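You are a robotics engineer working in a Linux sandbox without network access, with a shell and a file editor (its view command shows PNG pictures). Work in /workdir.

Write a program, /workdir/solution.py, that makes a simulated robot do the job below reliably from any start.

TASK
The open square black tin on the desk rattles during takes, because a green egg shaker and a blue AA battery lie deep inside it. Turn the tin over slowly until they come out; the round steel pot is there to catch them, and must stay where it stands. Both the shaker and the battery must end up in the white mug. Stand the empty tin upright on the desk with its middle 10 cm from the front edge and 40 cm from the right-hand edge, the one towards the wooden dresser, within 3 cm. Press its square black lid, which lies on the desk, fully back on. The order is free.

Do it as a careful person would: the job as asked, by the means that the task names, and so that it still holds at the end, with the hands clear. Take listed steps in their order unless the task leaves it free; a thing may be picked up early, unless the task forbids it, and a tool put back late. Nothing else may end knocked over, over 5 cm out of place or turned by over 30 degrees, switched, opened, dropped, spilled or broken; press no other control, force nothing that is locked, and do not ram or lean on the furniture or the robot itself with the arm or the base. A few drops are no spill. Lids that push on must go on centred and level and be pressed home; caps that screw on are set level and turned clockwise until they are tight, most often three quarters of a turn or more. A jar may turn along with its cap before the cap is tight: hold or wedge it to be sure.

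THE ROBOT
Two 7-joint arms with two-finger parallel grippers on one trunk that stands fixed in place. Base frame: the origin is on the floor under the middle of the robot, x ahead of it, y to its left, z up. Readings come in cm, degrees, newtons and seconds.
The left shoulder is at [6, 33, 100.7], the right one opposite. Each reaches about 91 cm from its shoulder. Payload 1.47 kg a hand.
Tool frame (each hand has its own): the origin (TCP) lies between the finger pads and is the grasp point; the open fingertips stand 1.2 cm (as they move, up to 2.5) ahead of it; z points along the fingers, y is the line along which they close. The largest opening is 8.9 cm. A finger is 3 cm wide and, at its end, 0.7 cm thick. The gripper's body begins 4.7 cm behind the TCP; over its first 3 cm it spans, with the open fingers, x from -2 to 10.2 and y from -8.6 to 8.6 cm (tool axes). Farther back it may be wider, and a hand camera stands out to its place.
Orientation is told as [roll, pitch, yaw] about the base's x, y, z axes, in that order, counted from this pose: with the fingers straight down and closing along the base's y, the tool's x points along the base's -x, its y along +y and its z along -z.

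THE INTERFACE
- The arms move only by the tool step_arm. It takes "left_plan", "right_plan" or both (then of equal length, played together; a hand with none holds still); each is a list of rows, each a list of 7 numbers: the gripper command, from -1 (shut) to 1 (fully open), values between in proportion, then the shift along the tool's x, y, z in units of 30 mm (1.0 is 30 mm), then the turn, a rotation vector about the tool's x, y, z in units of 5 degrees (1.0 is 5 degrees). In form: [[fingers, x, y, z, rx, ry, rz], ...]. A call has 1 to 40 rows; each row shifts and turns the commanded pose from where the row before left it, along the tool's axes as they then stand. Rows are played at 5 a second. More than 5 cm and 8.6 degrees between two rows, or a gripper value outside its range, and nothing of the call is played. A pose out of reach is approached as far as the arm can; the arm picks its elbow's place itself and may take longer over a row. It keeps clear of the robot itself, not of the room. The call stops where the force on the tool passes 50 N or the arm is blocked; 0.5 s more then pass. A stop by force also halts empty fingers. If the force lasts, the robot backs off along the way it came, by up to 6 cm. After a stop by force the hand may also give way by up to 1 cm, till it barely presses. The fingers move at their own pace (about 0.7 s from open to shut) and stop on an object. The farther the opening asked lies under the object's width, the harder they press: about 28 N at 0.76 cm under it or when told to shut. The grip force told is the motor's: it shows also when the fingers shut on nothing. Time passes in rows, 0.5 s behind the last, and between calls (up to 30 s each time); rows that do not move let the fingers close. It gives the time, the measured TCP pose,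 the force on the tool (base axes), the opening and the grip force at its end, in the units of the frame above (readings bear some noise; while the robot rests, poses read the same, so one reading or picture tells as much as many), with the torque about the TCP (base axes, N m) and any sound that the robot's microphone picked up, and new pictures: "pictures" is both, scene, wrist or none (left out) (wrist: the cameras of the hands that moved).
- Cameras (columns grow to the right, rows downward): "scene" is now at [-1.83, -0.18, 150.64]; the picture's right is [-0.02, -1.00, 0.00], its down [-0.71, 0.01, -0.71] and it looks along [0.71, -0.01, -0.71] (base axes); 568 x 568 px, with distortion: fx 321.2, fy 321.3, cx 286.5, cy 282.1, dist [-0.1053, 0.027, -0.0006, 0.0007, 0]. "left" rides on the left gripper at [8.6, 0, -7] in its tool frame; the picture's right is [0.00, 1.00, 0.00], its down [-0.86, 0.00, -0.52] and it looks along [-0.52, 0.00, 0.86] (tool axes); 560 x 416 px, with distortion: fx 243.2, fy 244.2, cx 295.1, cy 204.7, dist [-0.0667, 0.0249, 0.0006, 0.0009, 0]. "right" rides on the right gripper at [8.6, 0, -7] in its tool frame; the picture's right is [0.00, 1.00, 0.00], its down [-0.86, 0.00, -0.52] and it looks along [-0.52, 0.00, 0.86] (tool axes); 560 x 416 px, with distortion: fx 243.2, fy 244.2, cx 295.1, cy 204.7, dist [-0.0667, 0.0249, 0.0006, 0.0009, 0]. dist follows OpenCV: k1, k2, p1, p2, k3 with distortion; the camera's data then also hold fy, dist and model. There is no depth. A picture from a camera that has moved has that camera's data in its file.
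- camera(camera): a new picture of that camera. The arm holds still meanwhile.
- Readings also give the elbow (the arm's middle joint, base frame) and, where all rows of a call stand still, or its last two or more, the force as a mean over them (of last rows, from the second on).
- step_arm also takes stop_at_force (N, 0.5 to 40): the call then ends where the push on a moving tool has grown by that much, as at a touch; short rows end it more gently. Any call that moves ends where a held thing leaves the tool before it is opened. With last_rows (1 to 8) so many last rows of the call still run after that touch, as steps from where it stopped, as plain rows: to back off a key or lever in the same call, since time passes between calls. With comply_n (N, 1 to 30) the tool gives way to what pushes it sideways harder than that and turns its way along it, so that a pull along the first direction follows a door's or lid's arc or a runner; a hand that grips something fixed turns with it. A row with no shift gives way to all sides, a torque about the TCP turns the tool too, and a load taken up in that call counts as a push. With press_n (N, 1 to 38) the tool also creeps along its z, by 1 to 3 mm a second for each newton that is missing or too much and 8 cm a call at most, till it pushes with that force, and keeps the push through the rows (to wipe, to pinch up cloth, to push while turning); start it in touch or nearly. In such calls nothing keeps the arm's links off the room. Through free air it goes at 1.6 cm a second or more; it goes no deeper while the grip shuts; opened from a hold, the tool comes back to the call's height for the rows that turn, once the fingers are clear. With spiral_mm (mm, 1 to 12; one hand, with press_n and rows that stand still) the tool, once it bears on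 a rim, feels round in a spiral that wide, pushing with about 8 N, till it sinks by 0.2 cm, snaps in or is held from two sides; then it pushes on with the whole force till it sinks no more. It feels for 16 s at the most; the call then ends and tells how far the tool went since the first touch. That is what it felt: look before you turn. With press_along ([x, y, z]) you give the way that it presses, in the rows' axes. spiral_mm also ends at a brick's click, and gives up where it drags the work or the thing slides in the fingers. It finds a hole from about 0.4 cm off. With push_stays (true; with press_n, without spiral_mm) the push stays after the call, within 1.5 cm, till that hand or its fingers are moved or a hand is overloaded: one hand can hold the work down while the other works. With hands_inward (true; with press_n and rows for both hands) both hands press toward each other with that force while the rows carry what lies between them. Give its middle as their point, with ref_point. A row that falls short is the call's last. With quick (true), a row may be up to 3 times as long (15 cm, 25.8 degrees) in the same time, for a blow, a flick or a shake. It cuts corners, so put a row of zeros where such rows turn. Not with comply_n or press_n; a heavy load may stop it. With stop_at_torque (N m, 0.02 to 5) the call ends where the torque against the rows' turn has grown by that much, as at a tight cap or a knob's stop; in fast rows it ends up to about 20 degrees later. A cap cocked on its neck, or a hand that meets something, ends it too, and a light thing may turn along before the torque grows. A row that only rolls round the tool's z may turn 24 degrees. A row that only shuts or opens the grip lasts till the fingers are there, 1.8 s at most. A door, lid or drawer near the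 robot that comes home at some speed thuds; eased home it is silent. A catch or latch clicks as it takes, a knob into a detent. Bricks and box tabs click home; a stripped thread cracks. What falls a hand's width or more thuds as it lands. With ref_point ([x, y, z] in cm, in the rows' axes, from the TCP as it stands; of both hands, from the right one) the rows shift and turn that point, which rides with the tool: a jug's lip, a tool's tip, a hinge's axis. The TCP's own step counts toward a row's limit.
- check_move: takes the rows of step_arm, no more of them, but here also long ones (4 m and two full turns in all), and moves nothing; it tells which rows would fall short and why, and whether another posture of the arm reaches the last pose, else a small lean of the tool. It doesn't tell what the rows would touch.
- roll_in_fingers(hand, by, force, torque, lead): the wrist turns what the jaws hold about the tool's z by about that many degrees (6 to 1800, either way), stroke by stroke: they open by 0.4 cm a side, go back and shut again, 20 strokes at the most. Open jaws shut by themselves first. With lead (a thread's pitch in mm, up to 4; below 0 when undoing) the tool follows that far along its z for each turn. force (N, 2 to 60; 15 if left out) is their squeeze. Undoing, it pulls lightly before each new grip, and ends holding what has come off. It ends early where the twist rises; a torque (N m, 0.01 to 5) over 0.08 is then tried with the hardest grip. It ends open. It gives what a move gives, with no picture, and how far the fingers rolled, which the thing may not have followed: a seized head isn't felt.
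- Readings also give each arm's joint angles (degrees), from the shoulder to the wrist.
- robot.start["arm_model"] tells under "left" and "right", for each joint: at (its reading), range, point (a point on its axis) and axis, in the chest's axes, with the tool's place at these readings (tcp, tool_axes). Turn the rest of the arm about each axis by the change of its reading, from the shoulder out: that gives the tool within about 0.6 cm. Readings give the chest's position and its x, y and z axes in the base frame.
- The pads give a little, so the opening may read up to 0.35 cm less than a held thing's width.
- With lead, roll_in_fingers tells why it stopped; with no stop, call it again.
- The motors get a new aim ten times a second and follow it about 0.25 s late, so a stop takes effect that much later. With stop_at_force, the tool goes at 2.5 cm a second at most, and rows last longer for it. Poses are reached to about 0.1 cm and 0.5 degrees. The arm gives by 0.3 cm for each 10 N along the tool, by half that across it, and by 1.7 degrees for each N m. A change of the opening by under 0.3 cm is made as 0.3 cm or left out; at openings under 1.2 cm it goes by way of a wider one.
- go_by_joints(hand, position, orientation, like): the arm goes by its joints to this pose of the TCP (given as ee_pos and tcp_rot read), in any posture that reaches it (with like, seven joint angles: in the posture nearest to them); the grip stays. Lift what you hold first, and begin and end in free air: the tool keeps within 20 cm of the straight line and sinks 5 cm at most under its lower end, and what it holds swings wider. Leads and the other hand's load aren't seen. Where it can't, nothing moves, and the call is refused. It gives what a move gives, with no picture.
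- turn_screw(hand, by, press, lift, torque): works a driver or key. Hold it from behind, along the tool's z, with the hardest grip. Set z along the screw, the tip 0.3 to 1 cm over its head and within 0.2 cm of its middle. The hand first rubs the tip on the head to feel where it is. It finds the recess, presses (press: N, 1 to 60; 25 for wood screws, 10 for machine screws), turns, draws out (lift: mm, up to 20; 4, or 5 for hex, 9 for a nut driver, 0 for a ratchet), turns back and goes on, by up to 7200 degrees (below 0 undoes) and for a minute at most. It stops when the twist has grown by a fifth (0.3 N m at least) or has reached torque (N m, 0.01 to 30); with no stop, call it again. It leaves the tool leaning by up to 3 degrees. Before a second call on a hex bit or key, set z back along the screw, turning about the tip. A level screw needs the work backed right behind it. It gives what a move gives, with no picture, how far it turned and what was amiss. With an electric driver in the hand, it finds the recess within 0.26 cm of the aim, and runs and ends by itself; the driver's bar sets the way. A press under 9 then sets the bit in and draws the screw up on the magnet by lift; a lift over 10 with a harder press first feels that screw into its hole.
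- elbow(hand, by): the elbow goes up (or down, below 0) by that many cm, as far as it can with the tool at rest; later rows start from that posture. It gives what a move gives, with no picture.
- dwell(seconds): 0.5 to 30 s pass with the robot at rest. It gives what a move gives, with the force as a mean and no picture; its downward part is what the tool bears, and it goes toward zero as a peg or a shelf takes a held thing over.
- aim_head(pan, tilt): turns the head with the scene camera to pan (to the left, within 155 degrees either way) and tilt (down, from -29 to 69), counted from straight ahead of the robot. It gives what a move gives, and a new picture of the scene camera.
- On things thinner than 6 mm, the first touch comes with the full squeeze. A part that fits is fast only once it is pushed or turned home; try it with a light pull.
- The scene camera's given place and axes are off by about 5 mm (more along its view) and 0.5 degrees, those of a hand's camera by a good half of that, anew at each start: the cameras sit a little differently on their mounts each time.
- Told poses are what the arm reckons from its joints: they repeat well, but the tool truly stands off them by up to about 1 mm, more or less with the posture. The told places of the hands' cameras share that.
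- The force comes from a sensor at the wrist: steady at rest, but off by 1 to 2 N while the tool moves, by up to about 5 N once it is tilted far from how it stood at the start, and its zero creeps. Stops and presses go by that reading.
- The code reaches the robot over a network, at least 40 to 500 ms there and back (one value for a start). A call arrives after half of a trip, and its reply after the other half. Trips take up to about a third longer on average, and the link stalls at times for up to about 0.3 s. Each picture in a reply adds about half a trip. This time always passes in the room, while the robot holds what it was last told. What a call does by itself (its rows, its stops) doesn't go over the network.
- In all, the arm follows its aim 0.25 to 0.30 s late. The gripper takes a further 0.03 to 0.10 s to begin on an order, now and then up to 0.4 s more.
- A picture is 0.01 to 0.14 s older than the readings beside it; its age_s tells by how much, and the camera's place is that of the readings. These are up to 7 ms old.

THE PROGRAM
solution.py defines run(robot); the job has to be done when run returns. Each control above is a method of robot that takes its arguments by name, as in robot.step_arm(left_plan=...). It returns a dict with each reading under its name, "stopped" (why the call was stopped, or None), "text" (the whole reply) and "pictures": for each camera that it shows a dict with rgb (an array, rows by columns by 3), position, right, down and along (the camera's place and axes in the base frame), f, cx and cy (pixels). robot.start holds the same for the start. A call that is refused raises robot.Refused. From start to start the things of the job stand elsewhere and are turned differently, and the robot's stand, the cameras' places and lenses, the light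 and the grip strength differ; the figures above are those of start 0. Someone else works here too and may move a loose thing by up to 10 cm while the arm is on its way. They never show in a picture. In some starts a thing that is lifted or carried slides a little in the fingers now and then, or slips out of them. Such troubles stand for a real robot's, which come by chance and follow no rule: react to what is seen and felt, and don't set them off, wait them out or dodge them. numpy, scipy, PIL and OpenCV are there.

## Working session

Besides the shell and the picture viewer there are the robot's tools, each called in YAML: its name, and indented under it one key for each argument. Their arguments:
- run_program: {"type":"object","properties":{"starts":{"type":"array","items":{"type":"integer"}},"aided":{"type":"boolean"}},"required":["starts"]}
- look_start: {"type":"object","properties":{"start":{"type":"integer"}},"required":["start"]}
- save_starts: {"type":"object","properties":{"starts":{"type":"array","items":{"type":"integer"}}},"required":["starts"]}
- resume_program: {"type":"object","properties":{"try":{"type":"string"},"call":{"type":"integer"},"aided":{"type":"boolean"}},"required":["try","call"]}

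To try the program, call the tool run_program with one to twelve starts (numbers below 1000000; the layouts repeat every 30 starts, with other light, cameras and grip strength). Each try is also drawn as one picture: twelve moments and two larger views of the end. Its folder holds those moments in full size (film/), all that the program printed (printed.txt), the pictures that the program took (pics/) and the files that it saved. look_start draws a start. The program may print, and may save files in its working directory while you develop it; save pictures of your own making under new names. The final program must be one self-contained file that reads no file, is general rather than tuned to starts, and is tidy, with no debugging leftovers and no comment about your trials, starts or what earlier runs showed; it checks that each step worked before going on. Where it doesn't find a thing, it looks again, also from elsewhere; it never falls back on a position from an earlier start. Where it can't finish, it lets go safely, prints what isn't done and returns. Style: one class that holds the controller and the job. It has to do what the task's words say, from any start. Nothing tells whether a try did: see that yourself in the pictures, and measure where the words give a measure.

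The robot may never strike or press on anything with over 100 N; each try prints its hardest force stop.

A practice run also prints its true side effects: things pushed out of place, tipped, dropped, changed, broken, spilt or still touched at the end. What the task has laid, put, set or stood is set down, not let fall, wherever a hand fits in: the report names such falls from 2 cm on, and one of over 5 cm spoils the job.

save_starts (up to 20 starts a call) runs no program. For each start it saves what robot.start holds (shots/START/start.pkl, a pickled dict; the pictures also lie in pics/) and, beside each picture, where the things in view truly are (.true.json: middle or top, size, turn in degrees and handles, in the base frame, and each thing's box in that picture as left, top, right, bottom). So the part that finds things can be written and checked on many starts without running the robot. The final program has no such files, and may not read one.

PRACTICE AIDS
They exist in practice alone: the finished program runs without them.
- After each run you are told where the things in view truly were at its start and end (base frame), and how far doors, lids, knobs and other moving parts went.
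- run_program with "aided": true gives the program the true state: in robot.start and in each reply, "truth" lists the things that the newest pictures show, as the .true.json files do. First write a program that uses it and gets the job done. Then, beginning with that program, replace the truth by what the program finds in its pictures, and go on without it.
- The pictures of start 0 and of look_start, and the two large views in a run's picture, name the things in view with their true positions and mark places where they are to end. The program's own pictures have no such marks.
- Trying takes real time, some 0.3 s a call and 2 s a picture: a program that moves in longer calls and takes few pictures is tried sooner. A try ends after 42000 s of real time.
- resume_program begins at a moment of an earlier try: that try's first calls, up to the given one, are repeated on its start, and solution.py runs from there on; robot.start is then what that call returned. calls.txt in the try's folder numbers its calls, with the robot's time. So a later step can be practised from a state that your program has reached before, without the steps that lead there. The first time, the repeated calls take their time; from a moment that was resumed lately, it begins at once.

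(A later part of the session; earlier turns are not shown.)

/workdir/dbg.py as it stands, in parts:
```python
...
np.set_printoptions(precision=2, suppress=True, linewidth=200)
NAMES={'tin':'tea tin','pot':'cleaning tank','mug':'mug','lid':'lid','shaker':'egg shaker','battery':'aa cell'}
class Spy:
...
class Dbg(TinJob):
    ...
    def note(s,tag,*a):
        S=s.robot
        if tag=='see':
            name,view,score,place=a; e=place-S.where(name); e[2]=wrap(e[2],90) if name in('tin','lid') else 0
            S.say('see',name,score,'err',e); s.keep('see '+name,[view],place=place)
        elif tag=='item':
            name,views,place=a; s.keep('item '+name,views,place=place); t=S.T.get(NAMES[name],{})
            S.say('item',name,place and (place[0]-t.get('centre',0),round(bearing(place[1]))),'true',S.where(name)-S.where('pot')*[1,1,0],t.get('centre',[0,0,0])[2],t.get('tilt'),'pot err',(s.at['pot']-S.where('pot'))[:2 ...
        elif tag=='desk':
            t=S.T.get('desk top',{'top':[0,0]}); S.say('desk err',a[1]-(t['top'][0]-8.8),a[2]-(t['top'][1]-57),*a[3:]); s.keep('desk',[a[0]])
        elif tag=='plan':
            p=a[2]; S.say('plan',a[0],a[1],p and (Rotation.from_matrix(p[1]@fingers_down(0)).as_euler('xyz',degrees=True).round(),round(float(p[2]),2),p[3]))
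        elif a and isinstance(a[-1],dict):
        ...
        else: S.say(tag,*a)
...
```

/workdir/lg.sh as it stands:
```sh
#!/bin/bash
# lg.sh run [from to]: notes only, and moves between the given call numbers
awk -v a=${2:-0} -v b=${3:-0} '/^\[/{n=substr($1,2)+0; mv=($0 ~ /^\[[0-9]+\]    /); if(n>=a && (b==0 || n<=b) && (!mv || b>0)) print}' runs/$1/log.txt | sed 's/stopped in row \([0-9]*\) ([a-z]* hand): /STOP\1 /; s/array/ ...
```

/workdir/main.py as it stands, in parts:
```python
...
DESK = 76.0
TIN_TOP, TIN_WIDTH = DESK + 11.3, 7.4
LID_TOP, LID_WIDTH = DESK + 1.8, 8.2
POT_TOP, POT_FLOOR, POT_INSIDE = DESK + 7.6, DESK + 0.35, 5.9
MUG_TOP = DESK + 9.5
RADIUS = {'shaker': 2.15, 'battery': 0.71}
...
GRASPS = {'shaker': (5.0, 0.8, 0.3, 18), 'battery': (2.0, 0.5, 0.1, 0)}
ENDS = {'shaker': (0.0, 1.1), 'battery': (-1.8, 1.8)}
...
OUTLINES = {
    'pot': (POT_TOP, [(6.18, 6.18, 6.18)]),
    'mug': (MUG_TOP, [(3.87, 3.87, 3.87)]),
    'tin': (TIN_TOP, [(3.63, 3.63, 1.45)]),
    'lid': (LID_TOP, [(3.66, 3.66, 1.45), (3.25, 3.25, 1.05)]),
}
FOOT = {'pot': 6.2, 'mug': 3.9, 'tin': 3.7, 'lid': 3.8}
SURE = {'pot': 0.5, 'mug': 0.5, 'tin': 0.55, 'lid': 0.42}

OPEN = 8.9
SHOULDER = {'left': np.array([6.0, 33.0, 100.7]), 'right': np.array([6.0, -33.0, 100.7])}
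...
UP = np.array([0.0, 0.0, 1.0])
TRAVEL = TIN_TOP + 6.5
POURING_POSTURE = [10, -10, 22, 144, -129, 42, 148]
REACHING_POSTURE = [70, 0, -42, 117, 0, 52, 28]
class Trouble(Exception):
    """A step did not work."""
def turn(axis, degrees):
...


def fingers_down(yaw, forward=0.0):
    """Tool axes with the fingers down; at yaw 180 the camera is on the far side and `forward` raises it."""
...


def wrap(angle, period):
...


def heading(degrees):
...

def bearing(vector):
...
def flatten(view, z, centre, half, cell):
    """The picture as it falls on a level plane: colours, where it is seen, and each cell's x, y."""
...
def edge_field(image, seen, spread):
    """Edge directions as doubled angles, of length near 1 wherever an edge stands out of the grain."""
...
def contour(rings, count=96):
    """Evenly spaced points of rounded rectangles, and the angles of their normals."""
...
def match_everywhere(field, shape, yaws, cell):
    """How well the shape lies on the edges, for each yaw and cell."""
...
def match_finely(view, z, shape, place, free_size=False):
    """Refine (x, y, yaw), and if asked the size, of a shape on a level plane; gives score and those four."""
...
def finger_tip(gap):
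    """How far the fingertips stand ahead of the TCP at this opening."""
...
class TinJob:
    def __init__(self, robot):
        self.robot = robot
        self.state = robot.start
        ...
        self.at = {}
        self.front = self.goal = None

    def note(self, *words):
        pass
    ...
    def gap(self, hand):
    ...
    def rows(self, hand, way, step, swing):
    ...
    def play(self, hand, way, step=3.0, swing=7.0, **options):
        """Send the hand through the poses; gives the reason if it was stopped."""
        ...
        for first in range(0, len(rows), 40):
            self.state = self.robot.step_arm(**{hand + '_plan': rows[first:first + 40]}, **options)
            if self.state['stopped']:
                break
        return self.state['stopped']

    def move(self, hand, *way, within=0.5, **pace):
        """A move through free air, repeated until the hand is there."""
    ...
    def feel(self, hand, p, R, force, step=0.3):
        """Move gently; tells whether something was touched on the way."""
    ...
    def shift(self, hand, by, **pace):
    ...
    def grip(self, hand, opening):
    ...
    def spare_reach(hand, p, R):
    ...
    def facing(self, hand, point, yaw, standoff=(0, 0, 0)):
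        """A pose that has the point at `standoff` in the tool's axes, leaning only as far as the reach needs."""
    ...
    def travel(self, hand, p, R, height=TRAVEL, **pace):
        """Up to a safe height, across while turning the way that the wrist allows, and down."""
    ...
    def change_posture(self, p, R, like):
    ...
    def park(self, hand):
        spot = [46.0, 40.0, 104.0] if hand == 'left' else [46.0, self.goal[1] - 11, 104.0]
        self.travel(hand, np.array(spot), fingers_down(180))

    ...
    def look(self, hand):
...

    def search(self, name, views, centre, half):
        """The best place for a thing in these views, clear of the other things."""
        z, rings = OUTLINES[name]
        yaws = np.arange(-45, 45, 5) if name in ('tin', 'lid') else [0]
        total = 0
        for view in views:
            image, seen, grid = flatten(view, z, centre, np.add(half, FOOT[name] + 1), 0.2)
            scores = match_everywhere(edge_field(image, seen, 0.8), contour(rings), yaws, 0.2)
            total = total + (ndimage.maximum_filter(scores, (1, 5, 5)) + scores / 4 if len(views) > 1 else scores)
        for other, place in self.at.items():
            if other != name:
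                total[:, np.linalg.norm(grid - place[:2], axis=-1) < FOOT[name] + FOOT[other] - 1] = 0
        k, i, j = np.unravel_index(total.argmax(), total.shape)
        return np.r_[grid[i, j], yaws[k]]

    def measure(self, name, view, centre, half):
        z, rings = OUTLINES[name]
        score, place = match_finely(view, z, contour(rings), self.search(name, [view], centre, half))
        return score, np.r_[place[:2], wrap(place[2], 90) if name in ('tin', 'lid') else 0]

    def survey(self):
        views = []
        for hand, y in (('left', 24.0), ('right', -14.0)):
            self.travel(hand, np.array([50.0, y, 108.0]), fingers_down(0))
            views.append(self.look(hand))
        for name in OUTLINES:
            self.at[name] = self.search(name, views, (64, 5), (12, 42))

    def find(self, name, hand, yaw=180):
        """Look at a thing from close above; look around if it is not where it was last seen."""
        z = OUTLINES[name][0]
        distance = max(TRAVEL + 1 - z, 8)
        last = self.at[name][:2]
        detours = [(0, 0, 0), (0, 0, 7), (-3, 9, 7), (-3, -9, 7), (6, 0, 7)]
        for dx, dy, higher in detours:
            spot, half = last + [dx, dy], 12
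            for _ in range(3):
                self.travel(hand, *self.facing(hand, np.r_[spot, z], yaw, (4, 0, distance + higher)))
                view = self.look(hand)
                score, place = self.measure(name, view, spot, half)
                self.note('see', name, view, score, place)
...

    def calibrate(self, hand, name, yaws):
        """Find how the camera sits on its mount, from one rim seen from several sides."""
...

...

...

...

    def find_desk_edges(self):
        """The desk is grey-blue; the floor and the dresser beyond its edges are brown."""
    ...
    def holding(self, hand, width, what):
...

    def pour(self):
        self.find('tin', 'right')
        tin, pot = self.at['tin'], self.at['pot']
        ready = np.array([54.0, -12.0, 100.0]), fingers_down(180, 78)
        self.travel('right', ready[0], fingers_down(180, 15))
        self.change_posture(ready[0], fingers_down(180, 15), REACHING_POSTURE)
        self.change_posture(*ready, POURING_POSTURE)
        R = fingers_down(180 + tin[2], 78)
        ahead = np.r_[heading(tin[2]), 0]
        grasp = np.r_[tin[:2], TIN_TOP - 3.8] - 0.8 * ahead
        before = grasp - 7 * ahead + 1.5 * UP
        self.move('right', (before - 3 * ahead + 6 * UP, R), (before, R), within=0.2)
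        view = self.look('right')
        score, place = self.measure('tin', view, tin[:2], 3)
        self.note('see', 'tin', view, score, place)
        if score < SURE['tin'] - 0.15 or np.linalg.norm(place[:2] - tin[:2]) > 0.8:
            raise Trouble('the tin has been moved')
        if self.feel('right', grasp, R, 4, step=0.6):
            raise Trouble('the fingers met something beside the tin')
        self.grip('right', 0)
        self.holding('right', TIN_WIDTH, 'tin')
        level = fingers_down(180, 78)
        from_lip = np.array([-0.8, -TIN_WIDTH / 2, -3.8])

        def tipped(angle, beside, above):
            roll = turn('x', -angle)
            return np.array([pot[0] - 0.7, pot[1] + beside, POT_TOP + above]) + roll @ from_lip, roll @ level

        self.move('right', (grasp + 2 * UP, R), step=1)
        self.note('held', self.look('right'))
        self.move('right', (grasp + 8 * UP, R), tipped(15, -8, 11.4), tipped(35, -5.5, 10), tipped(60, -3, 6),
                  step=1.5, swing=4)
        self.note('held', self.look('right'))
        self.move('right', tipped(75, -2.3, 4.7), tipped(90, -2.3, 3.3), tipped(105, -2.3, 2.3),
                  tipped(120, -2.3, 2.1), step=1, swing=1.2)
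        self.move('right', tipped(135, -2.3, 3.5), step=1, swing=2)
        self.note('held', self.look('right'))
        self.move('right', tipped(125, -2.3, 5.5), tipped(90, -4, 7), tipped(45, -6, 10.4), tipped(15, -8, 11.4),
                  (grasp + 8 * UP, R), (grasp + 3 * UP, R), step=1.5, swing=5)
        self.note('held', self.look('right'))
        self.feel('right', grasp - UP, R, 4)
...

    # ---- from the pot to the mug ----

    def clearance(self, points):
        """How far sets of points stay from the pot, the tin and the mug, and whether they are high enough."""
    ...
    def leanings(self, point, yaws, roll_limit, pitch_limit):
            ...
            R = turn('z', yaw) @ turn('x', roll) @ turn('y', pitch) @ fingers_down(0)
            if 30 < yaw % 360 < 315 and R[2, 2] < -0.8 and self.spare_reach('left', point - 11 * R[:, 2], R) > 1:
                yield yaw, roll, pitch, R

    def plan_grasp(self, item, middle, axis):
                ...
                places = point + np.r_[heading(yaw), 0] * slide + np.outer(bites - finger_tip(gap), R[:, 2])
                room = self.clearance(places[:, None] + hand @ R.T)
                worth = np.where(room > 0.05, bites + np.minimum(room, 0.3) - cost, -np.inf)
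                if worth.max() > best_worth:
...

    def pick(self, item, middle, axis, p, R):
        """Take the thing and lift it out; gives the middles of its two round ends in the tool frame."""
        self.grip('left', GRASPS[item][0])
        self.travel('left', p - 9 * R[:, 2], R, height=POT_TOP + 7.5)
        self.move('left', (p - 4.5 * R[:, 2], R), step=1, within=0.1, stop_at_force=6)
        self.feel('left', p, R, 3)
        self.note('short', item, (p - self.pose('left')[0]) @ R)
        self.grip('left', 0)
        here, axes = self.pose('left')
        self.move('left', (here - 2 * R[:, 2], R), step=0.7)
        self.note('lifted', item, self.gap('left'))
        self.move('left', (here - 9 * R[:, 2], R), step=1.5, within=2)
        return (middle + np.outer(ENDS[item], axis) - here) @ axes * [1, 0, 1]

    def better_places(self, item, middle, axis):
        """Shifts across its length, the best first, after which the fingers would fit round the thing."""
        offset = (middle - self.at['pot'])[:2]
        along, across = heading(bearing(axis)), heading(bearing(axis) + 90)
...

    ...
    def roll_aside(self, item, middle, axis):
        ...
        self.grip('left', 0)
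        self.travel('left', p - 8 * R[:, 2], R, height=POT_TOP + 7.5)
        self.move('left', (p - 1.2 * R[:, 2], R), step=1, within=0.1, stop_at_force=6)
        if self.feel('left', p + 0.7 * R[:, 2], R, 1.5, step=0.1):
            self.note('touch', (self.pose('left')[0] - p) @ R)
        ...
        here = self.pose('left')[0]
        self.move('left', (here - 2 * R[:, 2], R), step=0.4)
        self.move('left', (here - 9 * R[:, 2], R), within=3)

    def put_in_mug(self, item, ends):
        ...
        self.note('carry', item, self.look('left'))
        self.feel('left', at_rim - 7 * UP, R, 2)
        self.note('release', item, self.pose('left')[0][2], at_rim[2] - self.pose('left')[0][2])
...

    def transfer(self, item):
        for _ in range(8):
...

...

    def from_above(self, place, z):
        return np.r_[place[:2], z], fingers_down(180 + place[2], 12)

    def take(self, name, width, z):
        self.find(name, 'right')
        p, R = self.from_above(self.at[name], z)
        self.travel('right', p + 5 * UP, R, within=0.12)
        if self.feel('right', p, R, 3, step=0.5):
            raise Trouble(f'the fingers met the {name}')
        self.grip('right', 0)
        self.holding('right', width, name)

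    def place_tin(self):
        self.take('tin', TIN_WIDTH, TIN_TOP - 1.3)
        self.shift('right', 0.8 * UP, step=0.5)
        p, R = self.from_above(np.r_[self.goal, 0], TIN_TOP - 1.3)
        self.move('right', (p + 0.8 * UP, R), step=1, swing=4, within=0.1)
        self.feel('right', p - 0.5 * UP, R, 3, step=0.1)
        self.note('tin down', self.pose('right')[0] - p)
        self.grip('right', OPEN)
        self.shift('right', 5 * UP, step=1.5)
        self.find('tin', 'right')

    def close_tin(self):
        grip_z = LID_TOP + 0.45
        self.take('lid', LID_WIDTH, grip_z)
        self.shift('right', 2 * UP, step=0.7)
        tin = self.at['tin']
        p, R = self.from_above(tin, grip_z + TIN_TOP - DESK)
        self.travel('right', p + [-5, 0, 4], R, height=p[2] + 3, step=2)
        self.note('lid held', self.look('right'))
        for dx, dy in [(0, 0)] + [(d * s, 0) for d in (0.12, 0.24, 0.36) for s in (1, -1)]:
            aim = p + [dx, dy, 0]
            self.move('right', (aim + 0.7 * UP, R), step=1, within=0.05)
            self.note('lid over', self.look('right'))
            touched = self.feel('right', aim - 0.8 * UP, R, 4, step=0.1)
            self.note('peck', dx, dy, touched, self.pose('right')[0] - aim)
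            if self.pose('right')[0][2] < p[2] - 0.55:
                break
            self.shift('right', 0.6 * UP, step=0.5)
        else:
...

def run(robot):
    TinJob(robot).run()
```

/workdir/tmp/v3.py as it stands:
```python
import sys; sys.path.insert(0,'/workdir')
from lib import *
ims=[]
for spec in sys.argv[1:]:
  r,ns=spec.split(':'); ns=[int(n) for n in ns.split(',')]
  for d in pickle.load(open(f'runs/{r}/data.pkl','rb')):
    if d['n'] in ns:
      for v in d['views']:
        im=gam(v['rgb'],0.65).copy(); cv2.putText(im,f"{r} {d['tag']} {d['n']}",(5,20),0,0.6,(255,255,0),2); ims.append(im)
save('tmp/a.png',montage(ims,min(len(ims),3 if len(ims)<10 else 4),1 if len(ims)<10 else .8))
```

View /workdir/tmp/a.png

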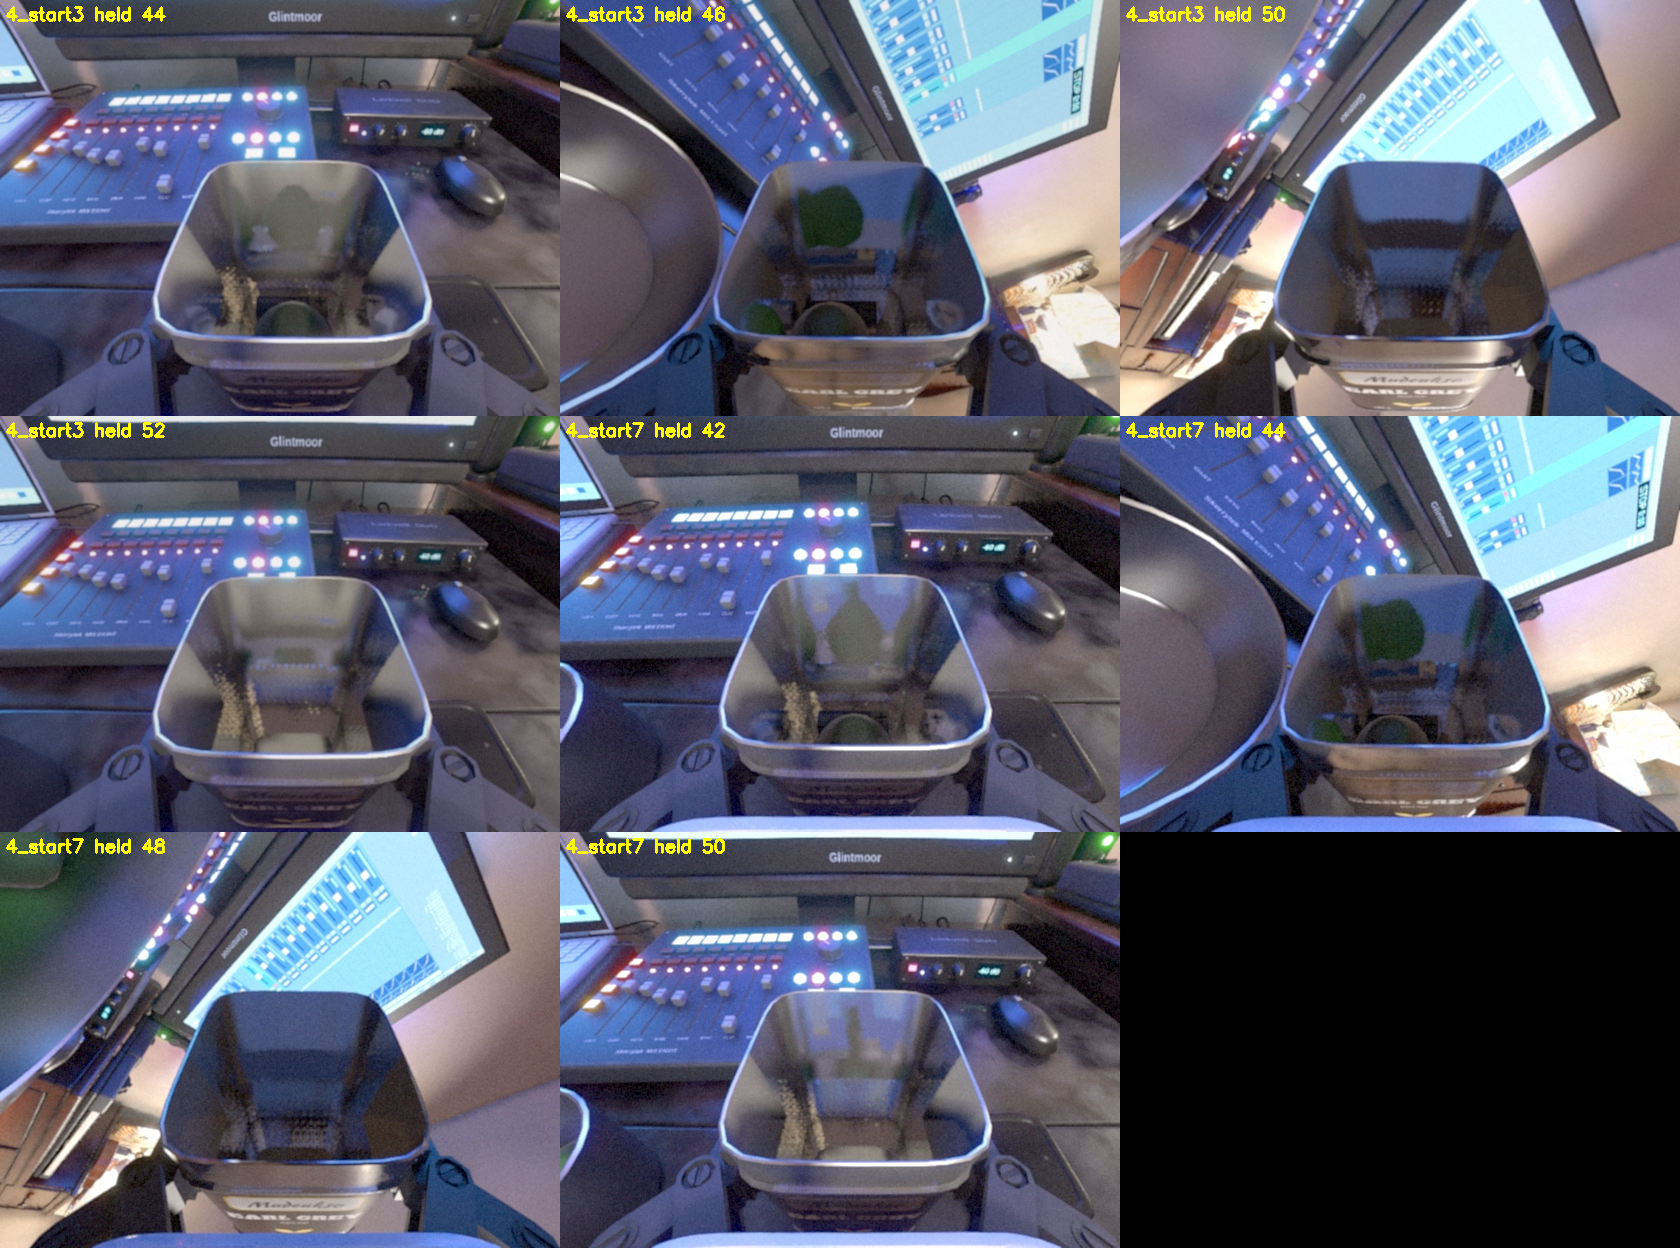

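```bash
cd /workdir && cp main.py tmp/main_v1.py && python - <<'E'
s=open('main.py').read()
def rep(a,b,n=1):
    global s
    assert s.count(a)==n,(s.count(a),a)
    s=s.replace(a,b)
def between(a,b,new):
    global s
    i=s.index(a); j=s.index(b,i); s=s[:i]+new+s[j:]
rep("""    'lid': (LID_TOP, [(3.66, 3.66, 1.45), (3.25, 3.25, 1.05)]),
}
FOOT = {'pot': 6.2, 'mug': 3.9, 'tin': 3.7, 'lid': 3.8}
SURE = {'pot': 0.5, 'mug': 0.5, 'tin': 0.55, 'lid': 0.42}
""","""    'lid': (LID_TOP, [(3.75, 3.75, 1.5), (3.25, 3.25, 1.05)]),
    'closed tin': (CLOSED_TOP, [(3.75, 3.75, 1.5), (3.25, 3.25, 1.05)]),
}
FOOT = {'pot': 6.2, 'mug': 3.9, 'tin': 3.7, 'lid': 3.8, 'closed tin': 3.8}
SURE = {'pot': 0.5, 'mug': 0.5, 'tin': 0.55, 'lid': 0.36, 'closed tin': 0.36}
""")
rep("LID_TOP, LID_WIDTH = DESK + 1.8, 8.2\n","LID_TOP, LID_WIDTH = DESK + 1.8, 8.2\nCLOSED_TOP = TIN_TOP + 0.3\n")
between("    def search(self","    def calibrate(",'''    def search(self, name, views, centre, half):
        """The best place for a thing in these views, clear of the other things."""
        z, rings = OUTLINES[name]
        yaws = [0] if name in ('pot', 'mug') else np.arange(-45, 45, 4)
        cell = 0.08 if name in ('lid', 'closed tin') and len(views) == 1 else 0.2
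        total = 0
        for view in views:
            image, seen, grid = flatten(view, z, centre, np.add(half, FOOT[name] + 1), cell)
            scores = match_everywhere(edge_field(image, seen, 0.8 if cell > 0.1 else 1.4), contour(rings), yaws, cell)
            total = total + (ndimage.maximum_filter(scores, (1, 5, 5)) + scores / 4 if len(views) > 1 else scores)
        for other, place in self.at.items():
            if other != name:
                total[:, np.linalg.norm(grid - place[:2], axis=-1) < FOOT[name] + FOOT[other] - 1] = 0
        k, i, j = np.unravel_index(total.argmax(), total.shape)
        return np.r_[grid[i, j], yaws[k]]

    def measure(self, name, view, centre, half):
        z, rings = OUTLINES[name]
        score, place = match_finely(view, z, contour(rings), self.search(name, [view], centre, half))
        place = np.r_[place[:2], 0 if name in ('pot', 'mug') else wrap(place[2], 90)]
        self.note('see', name, view, score, place)
        return score, place

    def confirm(self, name, hand, within):
        """Check from where the hand is that a thing is still in its place."""
        score, place = self.measure(name, self.look(hand), self.at[name][:2], 3)
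        if score < SURE[name] - 0.12 or np.linalg.norm(place[:2] - self.at[name][:2]) > within:
            raise Trouble(f'the {name} is no longer where it was')
        return place

    def survey(self):
        views = []
        for hand, y in (('left', 24.0), ('right', -14.0)):
            self.travel(hand, np.array([50.0, y, 108.0]), fingers_down(0))
            views.append(self.look(hand))
        self.at = {}
        for name in ('pot', 'mug', 'tin', 'lid'):
            self.at[name] = self.search(name, views, (64, 5), (12, 42))

    def find(self, name, hand, yaw=180):
        """Look at a thing from close above; look around if it is not where it was last seen."""
        z = OUTLINES[name][0]
        distance, aside = (TRAVEL + 1 - z, 0) if name == 'lid' else (max(TRAVEL + 1 - z, 8), 4)
        last = self.at[name][:2]
        detours = [(0, 0, 0), (0, 0, 7), (-3, 9, 5), (-3, -9, 5), (6, 0, 5)]
        for dx, dy, higher in detours:
            spot, half = last + [dx, dy], 12
            for _ in range(3):
                self.travel(hand, *self.facing(hand, np.r_[spot, z], yaw, (aside, 0, distance + higher)))
                view = self.look(hand)
                score, place = self.measure(name, view, spot, half)
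                if score < SURE[name] - 0.07:
                    break
                if np.linalg.norm(place[:2] - spot) < 2 and not higher:
                    if score < SURE[name]:
                        break
                    self.at[name] = place
                    return view
                spot, half, higher = place[:2], 4, 0
        raise Trouble(f'the {name} was not found')

''')
between("    def pour(self):","    # ---- from the pot",'''    def pour(self):
        self.find('pot', 'left')
        self.travel('left', *self.facing('left', np.r_[self.at['pot'][:2] + [-4, 24], 104.0], 270))
        self.find('tin', 'right')
        tin = self.at['tin']
        self.travel('right', SWAP_PLACE, fingers_down(180, 15))
        self.change_posture(SWAP_PLACE, fingers_down(180, 15), REACHING_POSTURE)
        self.change_posture(SWAP_PLACE, fingers_down(180, 78), POURING_POSTURE)
        R = fingers_down(180 + tin[2], 78)
        ahead = np.r_[heading(tin[2]), 0]
        grasp = np.r_[tin[:2], TIN_TOP - 3.8] - 0.8 * ahead
        before = grasp - 7 * ahead + 1.5 * UP
        try:
            self.move('right', (before - 3 * ahead + 6 * UP, R), (before, R), within=0.2)
            self.confirm('tin', 'right', 0.6)
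            if self.feel('right', grasp, R, 4, step=0.6):
                raise Trouble('the fingers met something beside the tin')
            self.grip('right', 0)
            self.holding('right', TIN_WIDTH, 'tin')
            self.tip_out(grasp, R)
        finally:
            self.grip('right', OPEN)
            self.move('right', (before, R), (before - 3 * ahead + 6 * UP, R), (SWAP_PLACE, fingers_down(180, 78)))
            self.change_posture(SWAP_PLACE, fingers_down(180, 15), REACHING_POSTURE)
        self.park('right')

    def tip_out(self, grasp, R):
        """Turn the held tin over about its lip above the pot, and stand it back where it was."""
        def tipped(angle, beside, above):
            roll = turn('x', -angle)
            lip = np.r_[self.at['pot'][:2] + [-0.7, beside], POT_TOP + above]
            return lip + roll @ [-0.8, -TIN_WIDTH / 2, -3.8], roll @ fingers_down(180, 78)

        way_back = [(grasp + 3 * UP, R)]
        try:
            self.move('right', (grasp + 2 * UP, R), step=1)
            self.holding('right', TIN_WIDTH, 'tin')
            self.note('held', self.look('right'))
            way_back[:0] = [tipped(15, -8, 11.4), (grasp + 8 * UP, R)]
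            self.move('right', *way_back[1::-1], tipped(35, -5.5, 10), tipped(60, -3, 6), step=1.5, swing=4)
            way_back[:0] = [tipped(45, -6, 10.4)]
            self.holding('right', TIN_WIDTH, 'tin')
            self.note('held', self.look('right'))
            self.confirm('pot', 'left', 1.2)
            way_back[:0] = [tipped(90, -4, 7)]
            self.move('right', tipped(75, -2.3, 4.7), tipped(90, -2.3, 3.3), tipped(105, -2.3, 2.3),
                      tipped(120, -2.3, 2.1), step=1, swing=1.2)
            self.move('right', tipped(135, -2.3, 3.5), step=1, swing=2)
            way_back[:0] = [tipped(125, -2.3, 5.5)]
            self.holding('right', TIN_WIDTH, 'tin')
            self.note('held', self.look('right'))
        finally:
            self.move('right', *way_back, step=1.5, swing=5)
            self.note('held', self.look('right'))
            self.feel('right', grasp - UP, R, 4)

''')
rep("POURING_POSTURE = [","SWAP_PLACE = np.array([54.0, -12.0, 100.0])\nPOURING_POSTURE = [")
rep("""                room = self.clearance(places[:, None] + hand @ R.T)
                worth =""","""                points = places[:, None] + hand @ R.T
                room = np.minimum(self.clearance(points), self.clearance(points - 1.3 * R[:, 2]))
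                worth =""")
rep("self.spare_reach('left', point - 11 * R[:, 2], R) > 1","self.spare_reach('left', point - 3.3 * R[:, 2] + 8 * UP, R) > 1")
between("    def pick(self","    def better_places",'''    def pick(self, item, middle, axis, p, R):
        """Take the thing and lift it out; gives the middles of its two round ends in the tool frame."""
        self.grip('left', GRASPS[item][0])
        near = p - 1.3 * R[:, 2]
        self.travel('left', near + 8 * UP, R, height=POT_TOP + 7.5)
        self.move('left', (near + 3 * UP, R), step=1, within=0.1, stop_at_force=6)
        if not self.feel('left', near, R, 3):
            self.feel('left', p, R, 3, step=0.2)
        self.note('short', item, (p - self.pose('left')[0]) @ R)
        self.grip('left', 0)
        here, axes = self.pose('left')
        self.move('left', (here + 2 * UP, R), step=0.7)
        self.note('lifted', item, self.gap('left'))
        self.move('left', (here + 9 * UP, R), step=1.5, within=2)
        return (middle + np.outer(ENDS[item], axis) - here) @ axes * [1, 0, 1]

''')
rep("""        self.travel('left', p - 8 * R[:, 2], R, height=POT_TOP + 7.5)
        self.move('left', (p - 1.2 * R[:, 2], R), step=1, within=0.1, stop_at_force=6)
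        if self.feel('left', p + 0.7 * R[:, 2], R, 1.5, step=0.1):""","""        self.travel('left', p + 8 * UP, R, height=POT_TOP + 7.5)
        self.move('left', (p + 1.2 * UP, R), step=1, within=0.1, stop_at_force=6)
        if self.feel('left', p - 0.7 * UP, R, 1.5, step=0.1):""")
rep("""        self.move('left', (here - 2 * R[:, 2], R), step=0.4)
        self.move('left', (here - 9 * R[:, 2], R), within=3)""","""        self.move('left', (here + 2 * UP, R), step=0.4)
        self.move('left', (here + 9 * UP, R), within=3)""")
between("        self.feel('left', at_rim - 7 * UP, R, 2)","    def transfer",'''        # The fingers fit into the mug with the battery, but with the shaker only their very tips do.
        depth = MUG_TOP + finger_tip(2 * radius) - (0.7 if item == 'shaker' else 3.8)
        self.feel('left', np.r_[at_rim[:2], depth], R, 2)
        self.note('release', item, self.pose('left')[0][2], at_rim[2] - self.pose('left')[0][2])
        self.holding('left', 2 * radius, item)
        self.shift('left', 0.15 * UP)
        self.grip('left', 2 * radius + 0.5)
        self.shift('left', 1.5 * UP, step=0.5)
        self.grip('left', 2 * radius + (1.5 if item == 'shaker' else 0.5))
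        self.shift('left', 6 * UP, step=1.5)
        self.grip('left', OPEN)

''')
between("    def from_above(","def run(robot)",'''    def from_above(self, place, z):
        return np.r_[place[:2], z], fingers_down(180 + place[2], 12)

    def take(self, name, width, z):
        """Grip a square thing from above and lift it clear of the desk; gives the pose of the grip."""
        self.find(name, 'right')
        p, R = self.from_above(self.at[name], z)
        self.travel('right', p + [-1, 0, 6], R)
        p, R = self.from_above(self.confirm(name, 'right', 0.8), z)
        self.move('right', (p + 3 * UP, R), within=0.12)
        if self.feel('right', p, R, 3, step=0.5):
            raise Trouble(f'the fingers met the {name}')
        self.grip('right', 0)
        self.holding('right', width, name)
        pose = self.pose('right')
        self.shift('right', 0.8 * UP, step=0.5)
        self.holding('right', width, name)
        return pose

    def off_goal(self, name):
        return np.linalg.norm(self.at[name][:2] - self.goal)

    def place_tin(self, name='tin', width=TIN_WIDTH, z=TIN_TOP - 1.3):
        self.take(name, width, z)
        p, R = self.from_above(np.r_[self.goal, 0], z)
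        self.move('right', (p + 0.8 * UP, R), step=1, swing=4, within=0.15)
        self.feel('right', p - 0.5 * UP, R, 3, step=0.1)
        self.note('tin down', self.pose('right')[0] - p)
        self.at[name] = np.r_[self.goal, 0]
        self.grip('right', OPEN)
        self.shift('right', 5 * UP, step=1.5)
        self.find(name, 'right')
        if self.off_goal(name) > 1.5:
            raise Trouble('the tin does not stand in its place')

    def lid_in_hand(self, view, p, R):
        """The middle of the held lid's lower edge and the lid's axes, in the tool frame; p, R is where it was gripped."""
        here, axes = self.pose('right')
        back = R @ axes.T
        view = {**view, 'position': p + back @ (view['position'] - here),
                **{name: back @ view[name] for name in ('right', 'down', 'along')}}
        score, place = match_finely(view, LID_TOP, contour(OUTLINES['lid'][1]), np.r_[p[:2], bearing(R[:, 1]) - 270])
        self.note('in hand', score, place[:2] - p[:2])
        return (np.r_[place[:2] if score > SURE['lid'] else p[:2], DESK] - p) @ R * [1, 0, 1]

    def fit_lid(self):
        """Hook one corner of the lid over the tin, draw it snug, and lower the rest."""
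        gripped = self.take('lid', LID_WIDTH, LID_TOP + 0.45)
        view = self.find('tin', 'right')
        self.holding('right', LID_WIDTH, 'lid')
        self.note('lid held', view)
        edge = self.lid_in_hand(view, *gripped)
        tin = self.at['tin']
        corner = np.r_[np.sqrt(2) * heading(tin[2] + 45), 0]

        def lid_at(aside, above, tilt):
            R = turn(np.cross(corner, UP), tilt) @ self.from_above(tin, 0)[1]
            return np.r_[tin[:2], TIN_TOP + above] + aside * corner - R @ edge, R

        def height():
            p, R = self.pose('right')
            return (p + R @ edge)[2] - TIN_TOP

        self.move('right', lid_at(-0.55, 1.6, 6), step=1.5, within=0.15)
        self.feel('right', *lid_at(-0.55, -0.6, 6), 2, step=0.1)
        self.note('lid touch', height())
        self.move('right', lid_at(0.35, height() + 0.1, 6), step=0.2)
        self.play('right', [lid_at(0.35, -0.55, 0)], step=0.1, swing=0.6, stop_at_force=5)
        self.feel('right', *lid_at(0.2, -0.8, 0), 5, step=0.1)
        self.note('lid level', height(), self.state['right_force'])
        self.holding('right', LID_WIDTH, 'lid')
        if height() > -0.6:
            raise Trouble('the lid did not go over the rim')
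        self.move('right', lid_at(-0.05, -0.8, 0), step=0.1)
        self.feel('right', *lid_at(-0.05, -1.5, 0), 10, step=0.1)
        self.note('lid pushed', height(), self.state['right_force'])
        self.grip('right', OPEN)
        self.shift('right', 5 * UP, step=1.5)
        del self.at['lid']
        self.at['closed tin'] = self.at.pop('tin')

    def press_lid(self):
        self.find('closed tin', 'right')
        self.grip('right', 0)
        p, R = self.from_above(self.at['closed tin'], CLOSED_TOP)
        p -= R @ [-1.5, 0, finger_tip(0)]
        self.move('right', (p + 1.5 * UP, R), within=0.15)
        for force in (3, 10, 10, 10, 10, 3):
            self.feel('right', p - 2 * UP, R, force, step=0.1)
            self.note('press', force, self.pose('right')[0] - p, self.state['right_force'])
        self.move('right', (p + UP, R), step=0.5)
        self.feel('right', p - 2 * UP, R, 3, step=0.1)
        self.note('pressed', self.pose('right')[0] - p, self.state['right_force'])
        self.move('right', (p + 5 * UP, R))
        self.grip('right', OPEN)
        self.find('closed tin', 'right')

    # ---- the job ----

    def look_around(self):
        self.survey()
        self.calibrate('left', 'pot', (20, 100, 180, 260))
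        self.find('mug', 'left')
        self.park('left')
        self.calibrate('right', 'tin', (-20, -100, -180, -250))
        self.find_desk_edges()
        self.park('right')

    def let_go(self):
        """Set down whatever is held, and take both hands up and away."""
        for hand in SHOULDER:
            p, R = self.pose(hand)
            if self.opening[hand] == 0 and self.gap(hand) > 1:
                if hand == 'left':
                    spot = np.r_[self.at['pot'][:2], POT_FLOOR + 4]
                else:
                    spot = np.r_[self.at['lid'][:2] if self.gap(hand) > 7.8 and 'lid' in self.at else p[:2], DESK + 1.5]
                if np.linalg.norm(spot[:2] - p[:2]) > 1:
                    R = self.from_above(self.at['lid'], 0)[1] if hand == 'right' else R
                    self.travel(hand, np.r_[spot[:2], TRAVEL - 2], R, height=TRAVEL - 2)
                self.feel(hand, spot, R, 3)
                self.grip(hand, min(self.gap(hand) + 0.7, OPEN))
            p, R = self.pose(hand)
            self.play(hand, [(np.r_[p[:2], max(p[2], TRAVEL)], R)], step=1.5)
            self.grip(hand, OPEN)
            self.park(hand)

    def attempt(self, step, tries=4):
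        for _ in range(tries):
            try:
                step()
                return True
            except (Trouble, self.robot.Refused) as trouble:
                print(f'Trouble: {trouble}.')
                self.note('TROUBLE', trouble)
                self.let_go()
        return False

    def run(self):
        steps = [('find the things', self.look_around),
                 ('empty the tin into the pot', self.pour),
                 ('put the shaker in the mug', lambda: self.transfer('shaker')),
                 ('put the battery in the mug', lambda: self.transfer('battery')),
                 ('stand the tin in its place', lambda: (self.park('left'), self.place_tin())),
                 ('put the lid on', self.fit_lid),
                 ('press the lid home', self.press_lid)]
        while steps and self.attempt(steps[0][1]):
            del steps[0]
        self.let_go()
        print('Not done: ' + '; '.join(what for what, _ in steps) if steps else 'Done.')


''')
rep("[46.0, self.goal[1] - 11, 104.0]","[46.0, self.at.get('tin', self.at.get('closed tin'))[1] - 8, 104.0]")
open('main.py','w').write(s)
d=open('dbg.py').read()
d=d.replace("'battery':'aa cell'}","'battery':'aa cell','closed tin':'lid'}").replace("if name in('tin','lid') else 0","if name in('tin','lid','closed tin') else 0")
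open('dbg.py','w').write(d)
E
python mk.py 014_start3 222 "job.fit_lid(); job.press_lid()"
```

```text
(no output)
```

resume_program:
  try: "014_start3"
  call: 224
  aided: true

```text
start 3: the program ran to its end; ended at 523 s after 41 calls; force stops 0; side effects: none; picture: runs/016_start3/film.png
truly, at the start (base frame, cm): tea tin middle [72.0, -12.0, 81.6], turned -90.0 degrees; cleaning tank middle [66.8, 8.7, 79.8], turned 111.0 degrees; desk top top [69.5, 8.5, 76.0], turned -90.0 degrees; mug middle [66.7, 25.6, 80.7], turned -91.0 degrees; acoustic guitar d string tuning peg middle [47.9, -40.3, 112.4], turned to 0.0 degrees (shut -720.0, open 720.0); acoustic guitar a string tuning peg middle [46.9, -39.9, 108.4], turned to 0.0 degrees (shut -720.0, open 720.0); acoustic guitar low e tuning peg middle [46.0, -39.4, 104.5], turned to 0.0 degrees (shut -720.0, open 720.0); acoustic guitar g string tuning peg middle [43.5, -50.8, 112.3], turned to -0.0 degrees (shut -720.0, open 720.0); acoustic guitar b string tuning peg middle [42.5, -50.4, 108.4], turned to -0.0 degrees (shut -720.0, open 720.0); acoustic guitar high e tuning peg middle [41.6, -49.9, 104.4], turned to -0.0 degrees (shut -720.0, open 720.0)
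truly, at the end (base frame, cm): tea tin middle [71.1, -8.1, 81.6], turned -89.0 degrees; cleaning tank middle [66.7, 8.8, 79.8], turned 111.0 degrees; desk top top [69.5, 8.5, 76.0], turned -90.0 degrees; mug middle [66.6, 25.8, 80.7], turned -91.0 degrees; lid middle [71.1, -8.1, 86.8], turned -90.0 degrees; desk pull-out board middle [84.0, 10.0, 71.7], slid to 0.0 (shut 0.0, open 26.0); fader controller middle [95.5, 3.2, 79.0], turned -88.0 degrees; computer mouse middle [89.5, -33.2, 77.7], turned -82.0 degrees
truly, parts that move: acoustic guitar d string tuning peg turns from -720 (shut) to 720 (open) degrees: 0 at the start, 0 to 0 on the way, 0 at the end; acoustic guitar a string tuning peg turns from -720 (shut) to 720 (open) degrees: 0 at the start, 0 to 0 on the way, 0 at the end; acoustic guitar low e tuning peg turns from -720 (shut) to 720 (open) degrees: 0 at the start, 0 to 0 on the way, 0 at the end; acoustic guitar g string tuning peg turns from -720 (shut) to 720 (open) degrees: -0 at the start, -0 to -0 on the way, -0 at the end; acoustic guitar b string tuning peg turns from -720 (shut) to 720 (open) degrees: -0 at the start, -0 to -0 on the way, -0 at the end; acoustic guitar high e tuning peg turns from -720 (shut) to 720 (open) degrees: -0 at the start, -0 to -0 on the way, -0 at the end; fader controller rewind button slides from 0 (shut) to 2 (open) mm: -0 at the start, -0 to -0 on the way, -0 at the end; desk pull-out board slides from 0 (shut) to 260 (open) mm: 0 at the start, 0 to 0 on the way, 0 at the end
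```

```bash
cd /workdir && ./lg.sh 016_start3 222; grep -h heard runs/016_start3/log.txt | cut -c1-50,140-330; ./lg.sh 016_start3 248 260 | cut -c1-100
```

```text
[224] see lid 0.58 err [-0.02 -0.09 -0.58]
[226] see lid 0.57 err [-0.09 -0.09 -0.88]
[232] see tin 0.54 err [ 0.3 -0.01 1.77]
[234] see tin 0.54 err [ 0.55 -0.06 0. ]
[236] see tin 0.7 err [-0.04 0.03 -0.32]
[238] see tin 0.65 err [ 0.19 -0.03 -0.07]
[238] lid held lid (([-0.19, -0.12, 1.28]), 12, 0) [-4.3 0.1 0. ]
[238] in hand 0.47 [0.03 0.12]
[240] lid touch -0.05
[243] lid level -0.88 [0.2, 0.1, 0.5]
[245] lid pushed -1.36 [-0.2, -0.1, 3.3]
[249] see closed tin 0.5 err [-0.03 -0.1 -0.53]
[252] press 3 [ 0.02 0.07 -0.05] [0.0, -0.1, 1.6]
[253] press 10 [ 0.05 0.11 -0.05] [-0.4, -0.2, 1.9]
[254] press 10 [ 0.03 0.09 -0.05] [0.1, -0.1, 2.5]
[255] press 10 [ 0.03 0.09 -0.05] [-0.1, 0.0, 2.6]
[256] press 10 [ 0.05 0.1 -0.06] [0.0, 0.0, 2.7]
[257] press 3 [ 0.03 0.09 -0.05] [0.2, -0.1, 1.7]
[259] pressed [ 0.03 -0.02 -0.04] [0.3, 0.1, 1.3]
[263] see closed tin 0.49 err [ 0.03 -0.1 -0.62]
[248] step r [67.08 -8.12 95.6 ] [ -0. 0. -180.] g 8.88 F [0. 0.1 0.6] q [ 33 42 -20 60 13 80 16] el
[249] see closed tin 0.5 err [-0.03 -0.1 -0.53]
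[250] step r [67.07 -8.11 95.58] [ -0. 0. -180.] g 0.0 F [0.1 0.1 0.3] q [ 33 42 -20 60 13 80 16] el
[251] step r [72.15 -8.19 91.9 ] [ -0. 12. 179.] g 0.0 F [ 0.4 -0.1 0.7] q [ 35 44 -21 67 12 60 16] 
[252] step r [72.14 -8.14 90.29] [ -0. 12. 179.] g 0.0 F [ 0. -0.1 1.6] q [ 35 45 -21 69 12 58 16] e
[252] press 3 [ 0.02 0.07 -0.05] [0.0, -0.1, 1.6]
[253] step r [72.17 -8.1 90.29] [ -0. 12. 180.] g 0.0 F [-0.4 -0.2 1.9] q [ 35 45 -20 69 12 58 16] e
[253] press 10 [ 0.05 0.11 -0.05] [-0.4, -0.2, 1.9]
[254] step r [72.15 -8.12 90.29] [ 0. 12. 180.] g 0.0 F [ 0.1 -0.1 2.5] q [ 35 44 -20 69 12 57 16] e
[254] press 10 [ 0.03 0.09 -0.05] [0.1, -0.1, 2.5]
[255] step r [72.15 -8.12 90.29] [ -0. 12. 180.] g 0.0 F [-0.1 0. 2.6] q [ 35 44 -20 69 11 57 16] el
[255] press 10 [ 0.03 0.09 -0.05] [-0.1, 0.0, 2.6]
[256] step r [72.17 -8.11 90.28] [ 0. 12. 179.] g 0.0 F [0. 0. 2.7] q [ 35 45 -20 68 11 58 17] el [ 
[256] press 10 [ 0.05 0.1 -0.06] [0.0, 0.0, 2.7]
[257] step r [72.15 -8.12 90.29] [ 0. 12. 179.] g 0.0 F [ 0.2 -0.1 1.7] q [ 35 45 -20 68 11 58 17] e
[257] press 3 [ 0.03 0.09 -0.05] [0.2, -0.1, 1.7]
[258] step r [72.12 -8.26 91.33] [ -0. 12. 179.] g 0.0 F [0.3 0.2 0.4] q [ 35 44 -20 69 11 58 17] el
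[259] step r [72.15 -8.23 90.3 ] [ -0. 12. 179.] g 0.0 F [0.3 0.1 1.3] q [ 35 44 -20 70 11 57 17] el
[259] pressed [ 0.03 -0.02 -0.04] [0.3, 0.1, 1.3]
[260] step r [72.12 -8.32 95.31] [ 0. 12. 180.] g 0.0 F [0.1 0.2 0.6] q [ 34 43 -20 63 10 65 17] el 
```

```bash
cd /workdir && grep -rh -B3 -A3 -i "snap" runs/00*/printed.txt runs/00*/log.txt 2>/dev/null | cut -c1-220 | head -50; python tmp/v3.py 016_start3:226,232,238,249
```

```text
    tea tin {'centre': [65.8, -8.5, 81.6], 'size': [7.4, 7.4, 11.3], 'yaw': -90.0, 'tilt': 0, 'foot_top_z': [76.0, 87.3]}
    lid {'centre': [65.9, -8.3, 87.9], 'size': [8.2, 8.2, 1.8], 'yaw': -90.0, 'tilt': 5, 'foot_top_z': [86.6, 89.2]}
28 [65.99, -8.56, 86.53] [-3.9, -2.3, 14.2] None
['heard: snap']
    tea tin {'centre': [65.9, -8.5, 81.6], 'size': [7.4, 7.4, 11.3], 'yaw': -89.0, 'tilt': 0, 'foot_top_z': [76.0, 87.3]}
    lid {'centre': [65.9, -8.5, 86.7], 'size': [8.2, 8.2, 1.8], 'yaw': -90.0, 'tilt': 0, 'foot_top_z': [85.8, 87.6]}
36 [66.23, -8.53, 84.5] [-1.9, -1.2, 19.1] None
```

View /workdir/tmp/a.png

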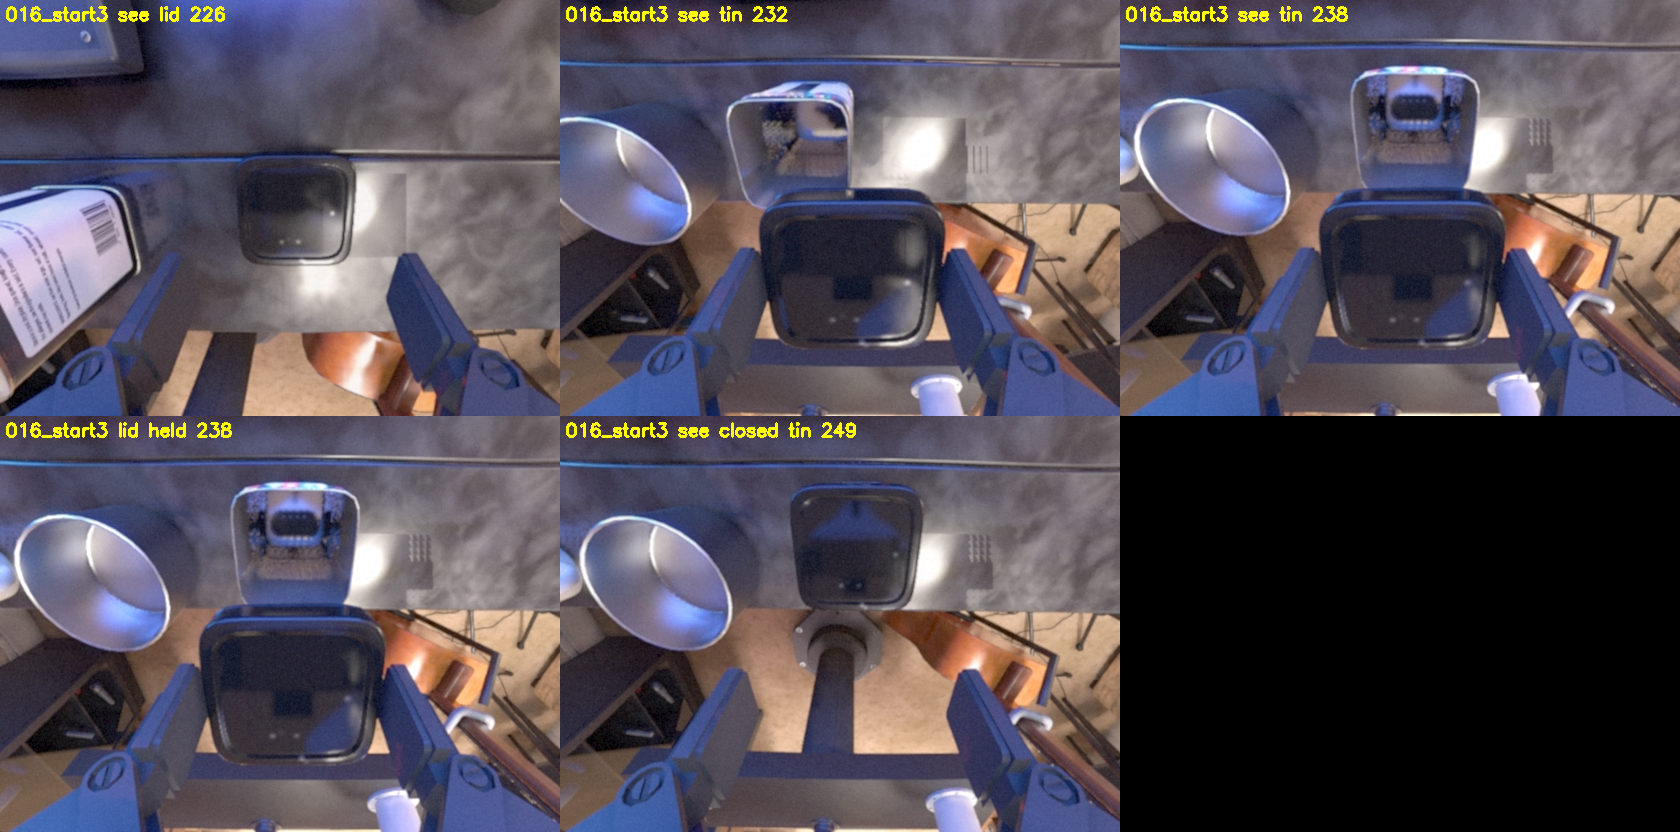

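```bash
cd /workdir && python - <<'E'
s=open('main.py').read()
def rep(a,b,n=1):
    global s
    assert s.count(a)==n,(s.count(a),a)
    s=s.replace(a,b)
def between(a,b,new):
    global s
    i=s.index(a); j=s.index(b,i); s=s[:i]+new+s[j:]
rep("""        distance, aside = (TRAVEL + 1 - z, 0) if name == 'lid' else (max(TRAVEL + 1 - z, 8), 4)
""","""        distance = max(TRAVEL + 1 - z, 8)
        aside = 0 if name == 'lid' else 6 if hand == 'right' and self.opening[hand] == 0 else 4
""")
rep("""            self.state = self.robot.step_arm(**{hand + '_plan': rows[first:first + 40]}, **options)
""","""            self.state = self.robot.step_arm(**{hand + '_plan': rows[first:first + 40]}, **options)
            self.snapped |= any(line.startswith('heard') and 'snap' in line for line in self.state['text'].split('\\n'))
""")
rep("        self.front = self.goal = None\n","        self.front = self.goal = None\n        self.snapped = False\n")
between("        for force in (3, 10, 10, 10, 10, 3):","        self.move('right', (p + 5 * UP, R))","""        self.feel('right', p - UP, R, 3, step=0.1)
        self.note('press', 3, self.pose('right')[0] - p)
        for force in (25, 40, 40):
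            self.feel('right', p - 2.5 * UP, R, force, step=0.1)
            self.note('press', force, self.snapped, self.pose('right')[0] - p, self.state['right_force'])
            if self.snapped:
                break
        self.move('right', (p + UP, R), step=0.5)
        self.feel('right', p - UP, R, 3, step=0.1)
        self.note('pressed', self.pose('right')[0] - p, self.state['right_force'])
""")
open('main.py','w').write(s)
E
python mk.py
```

```text
(no output)
```

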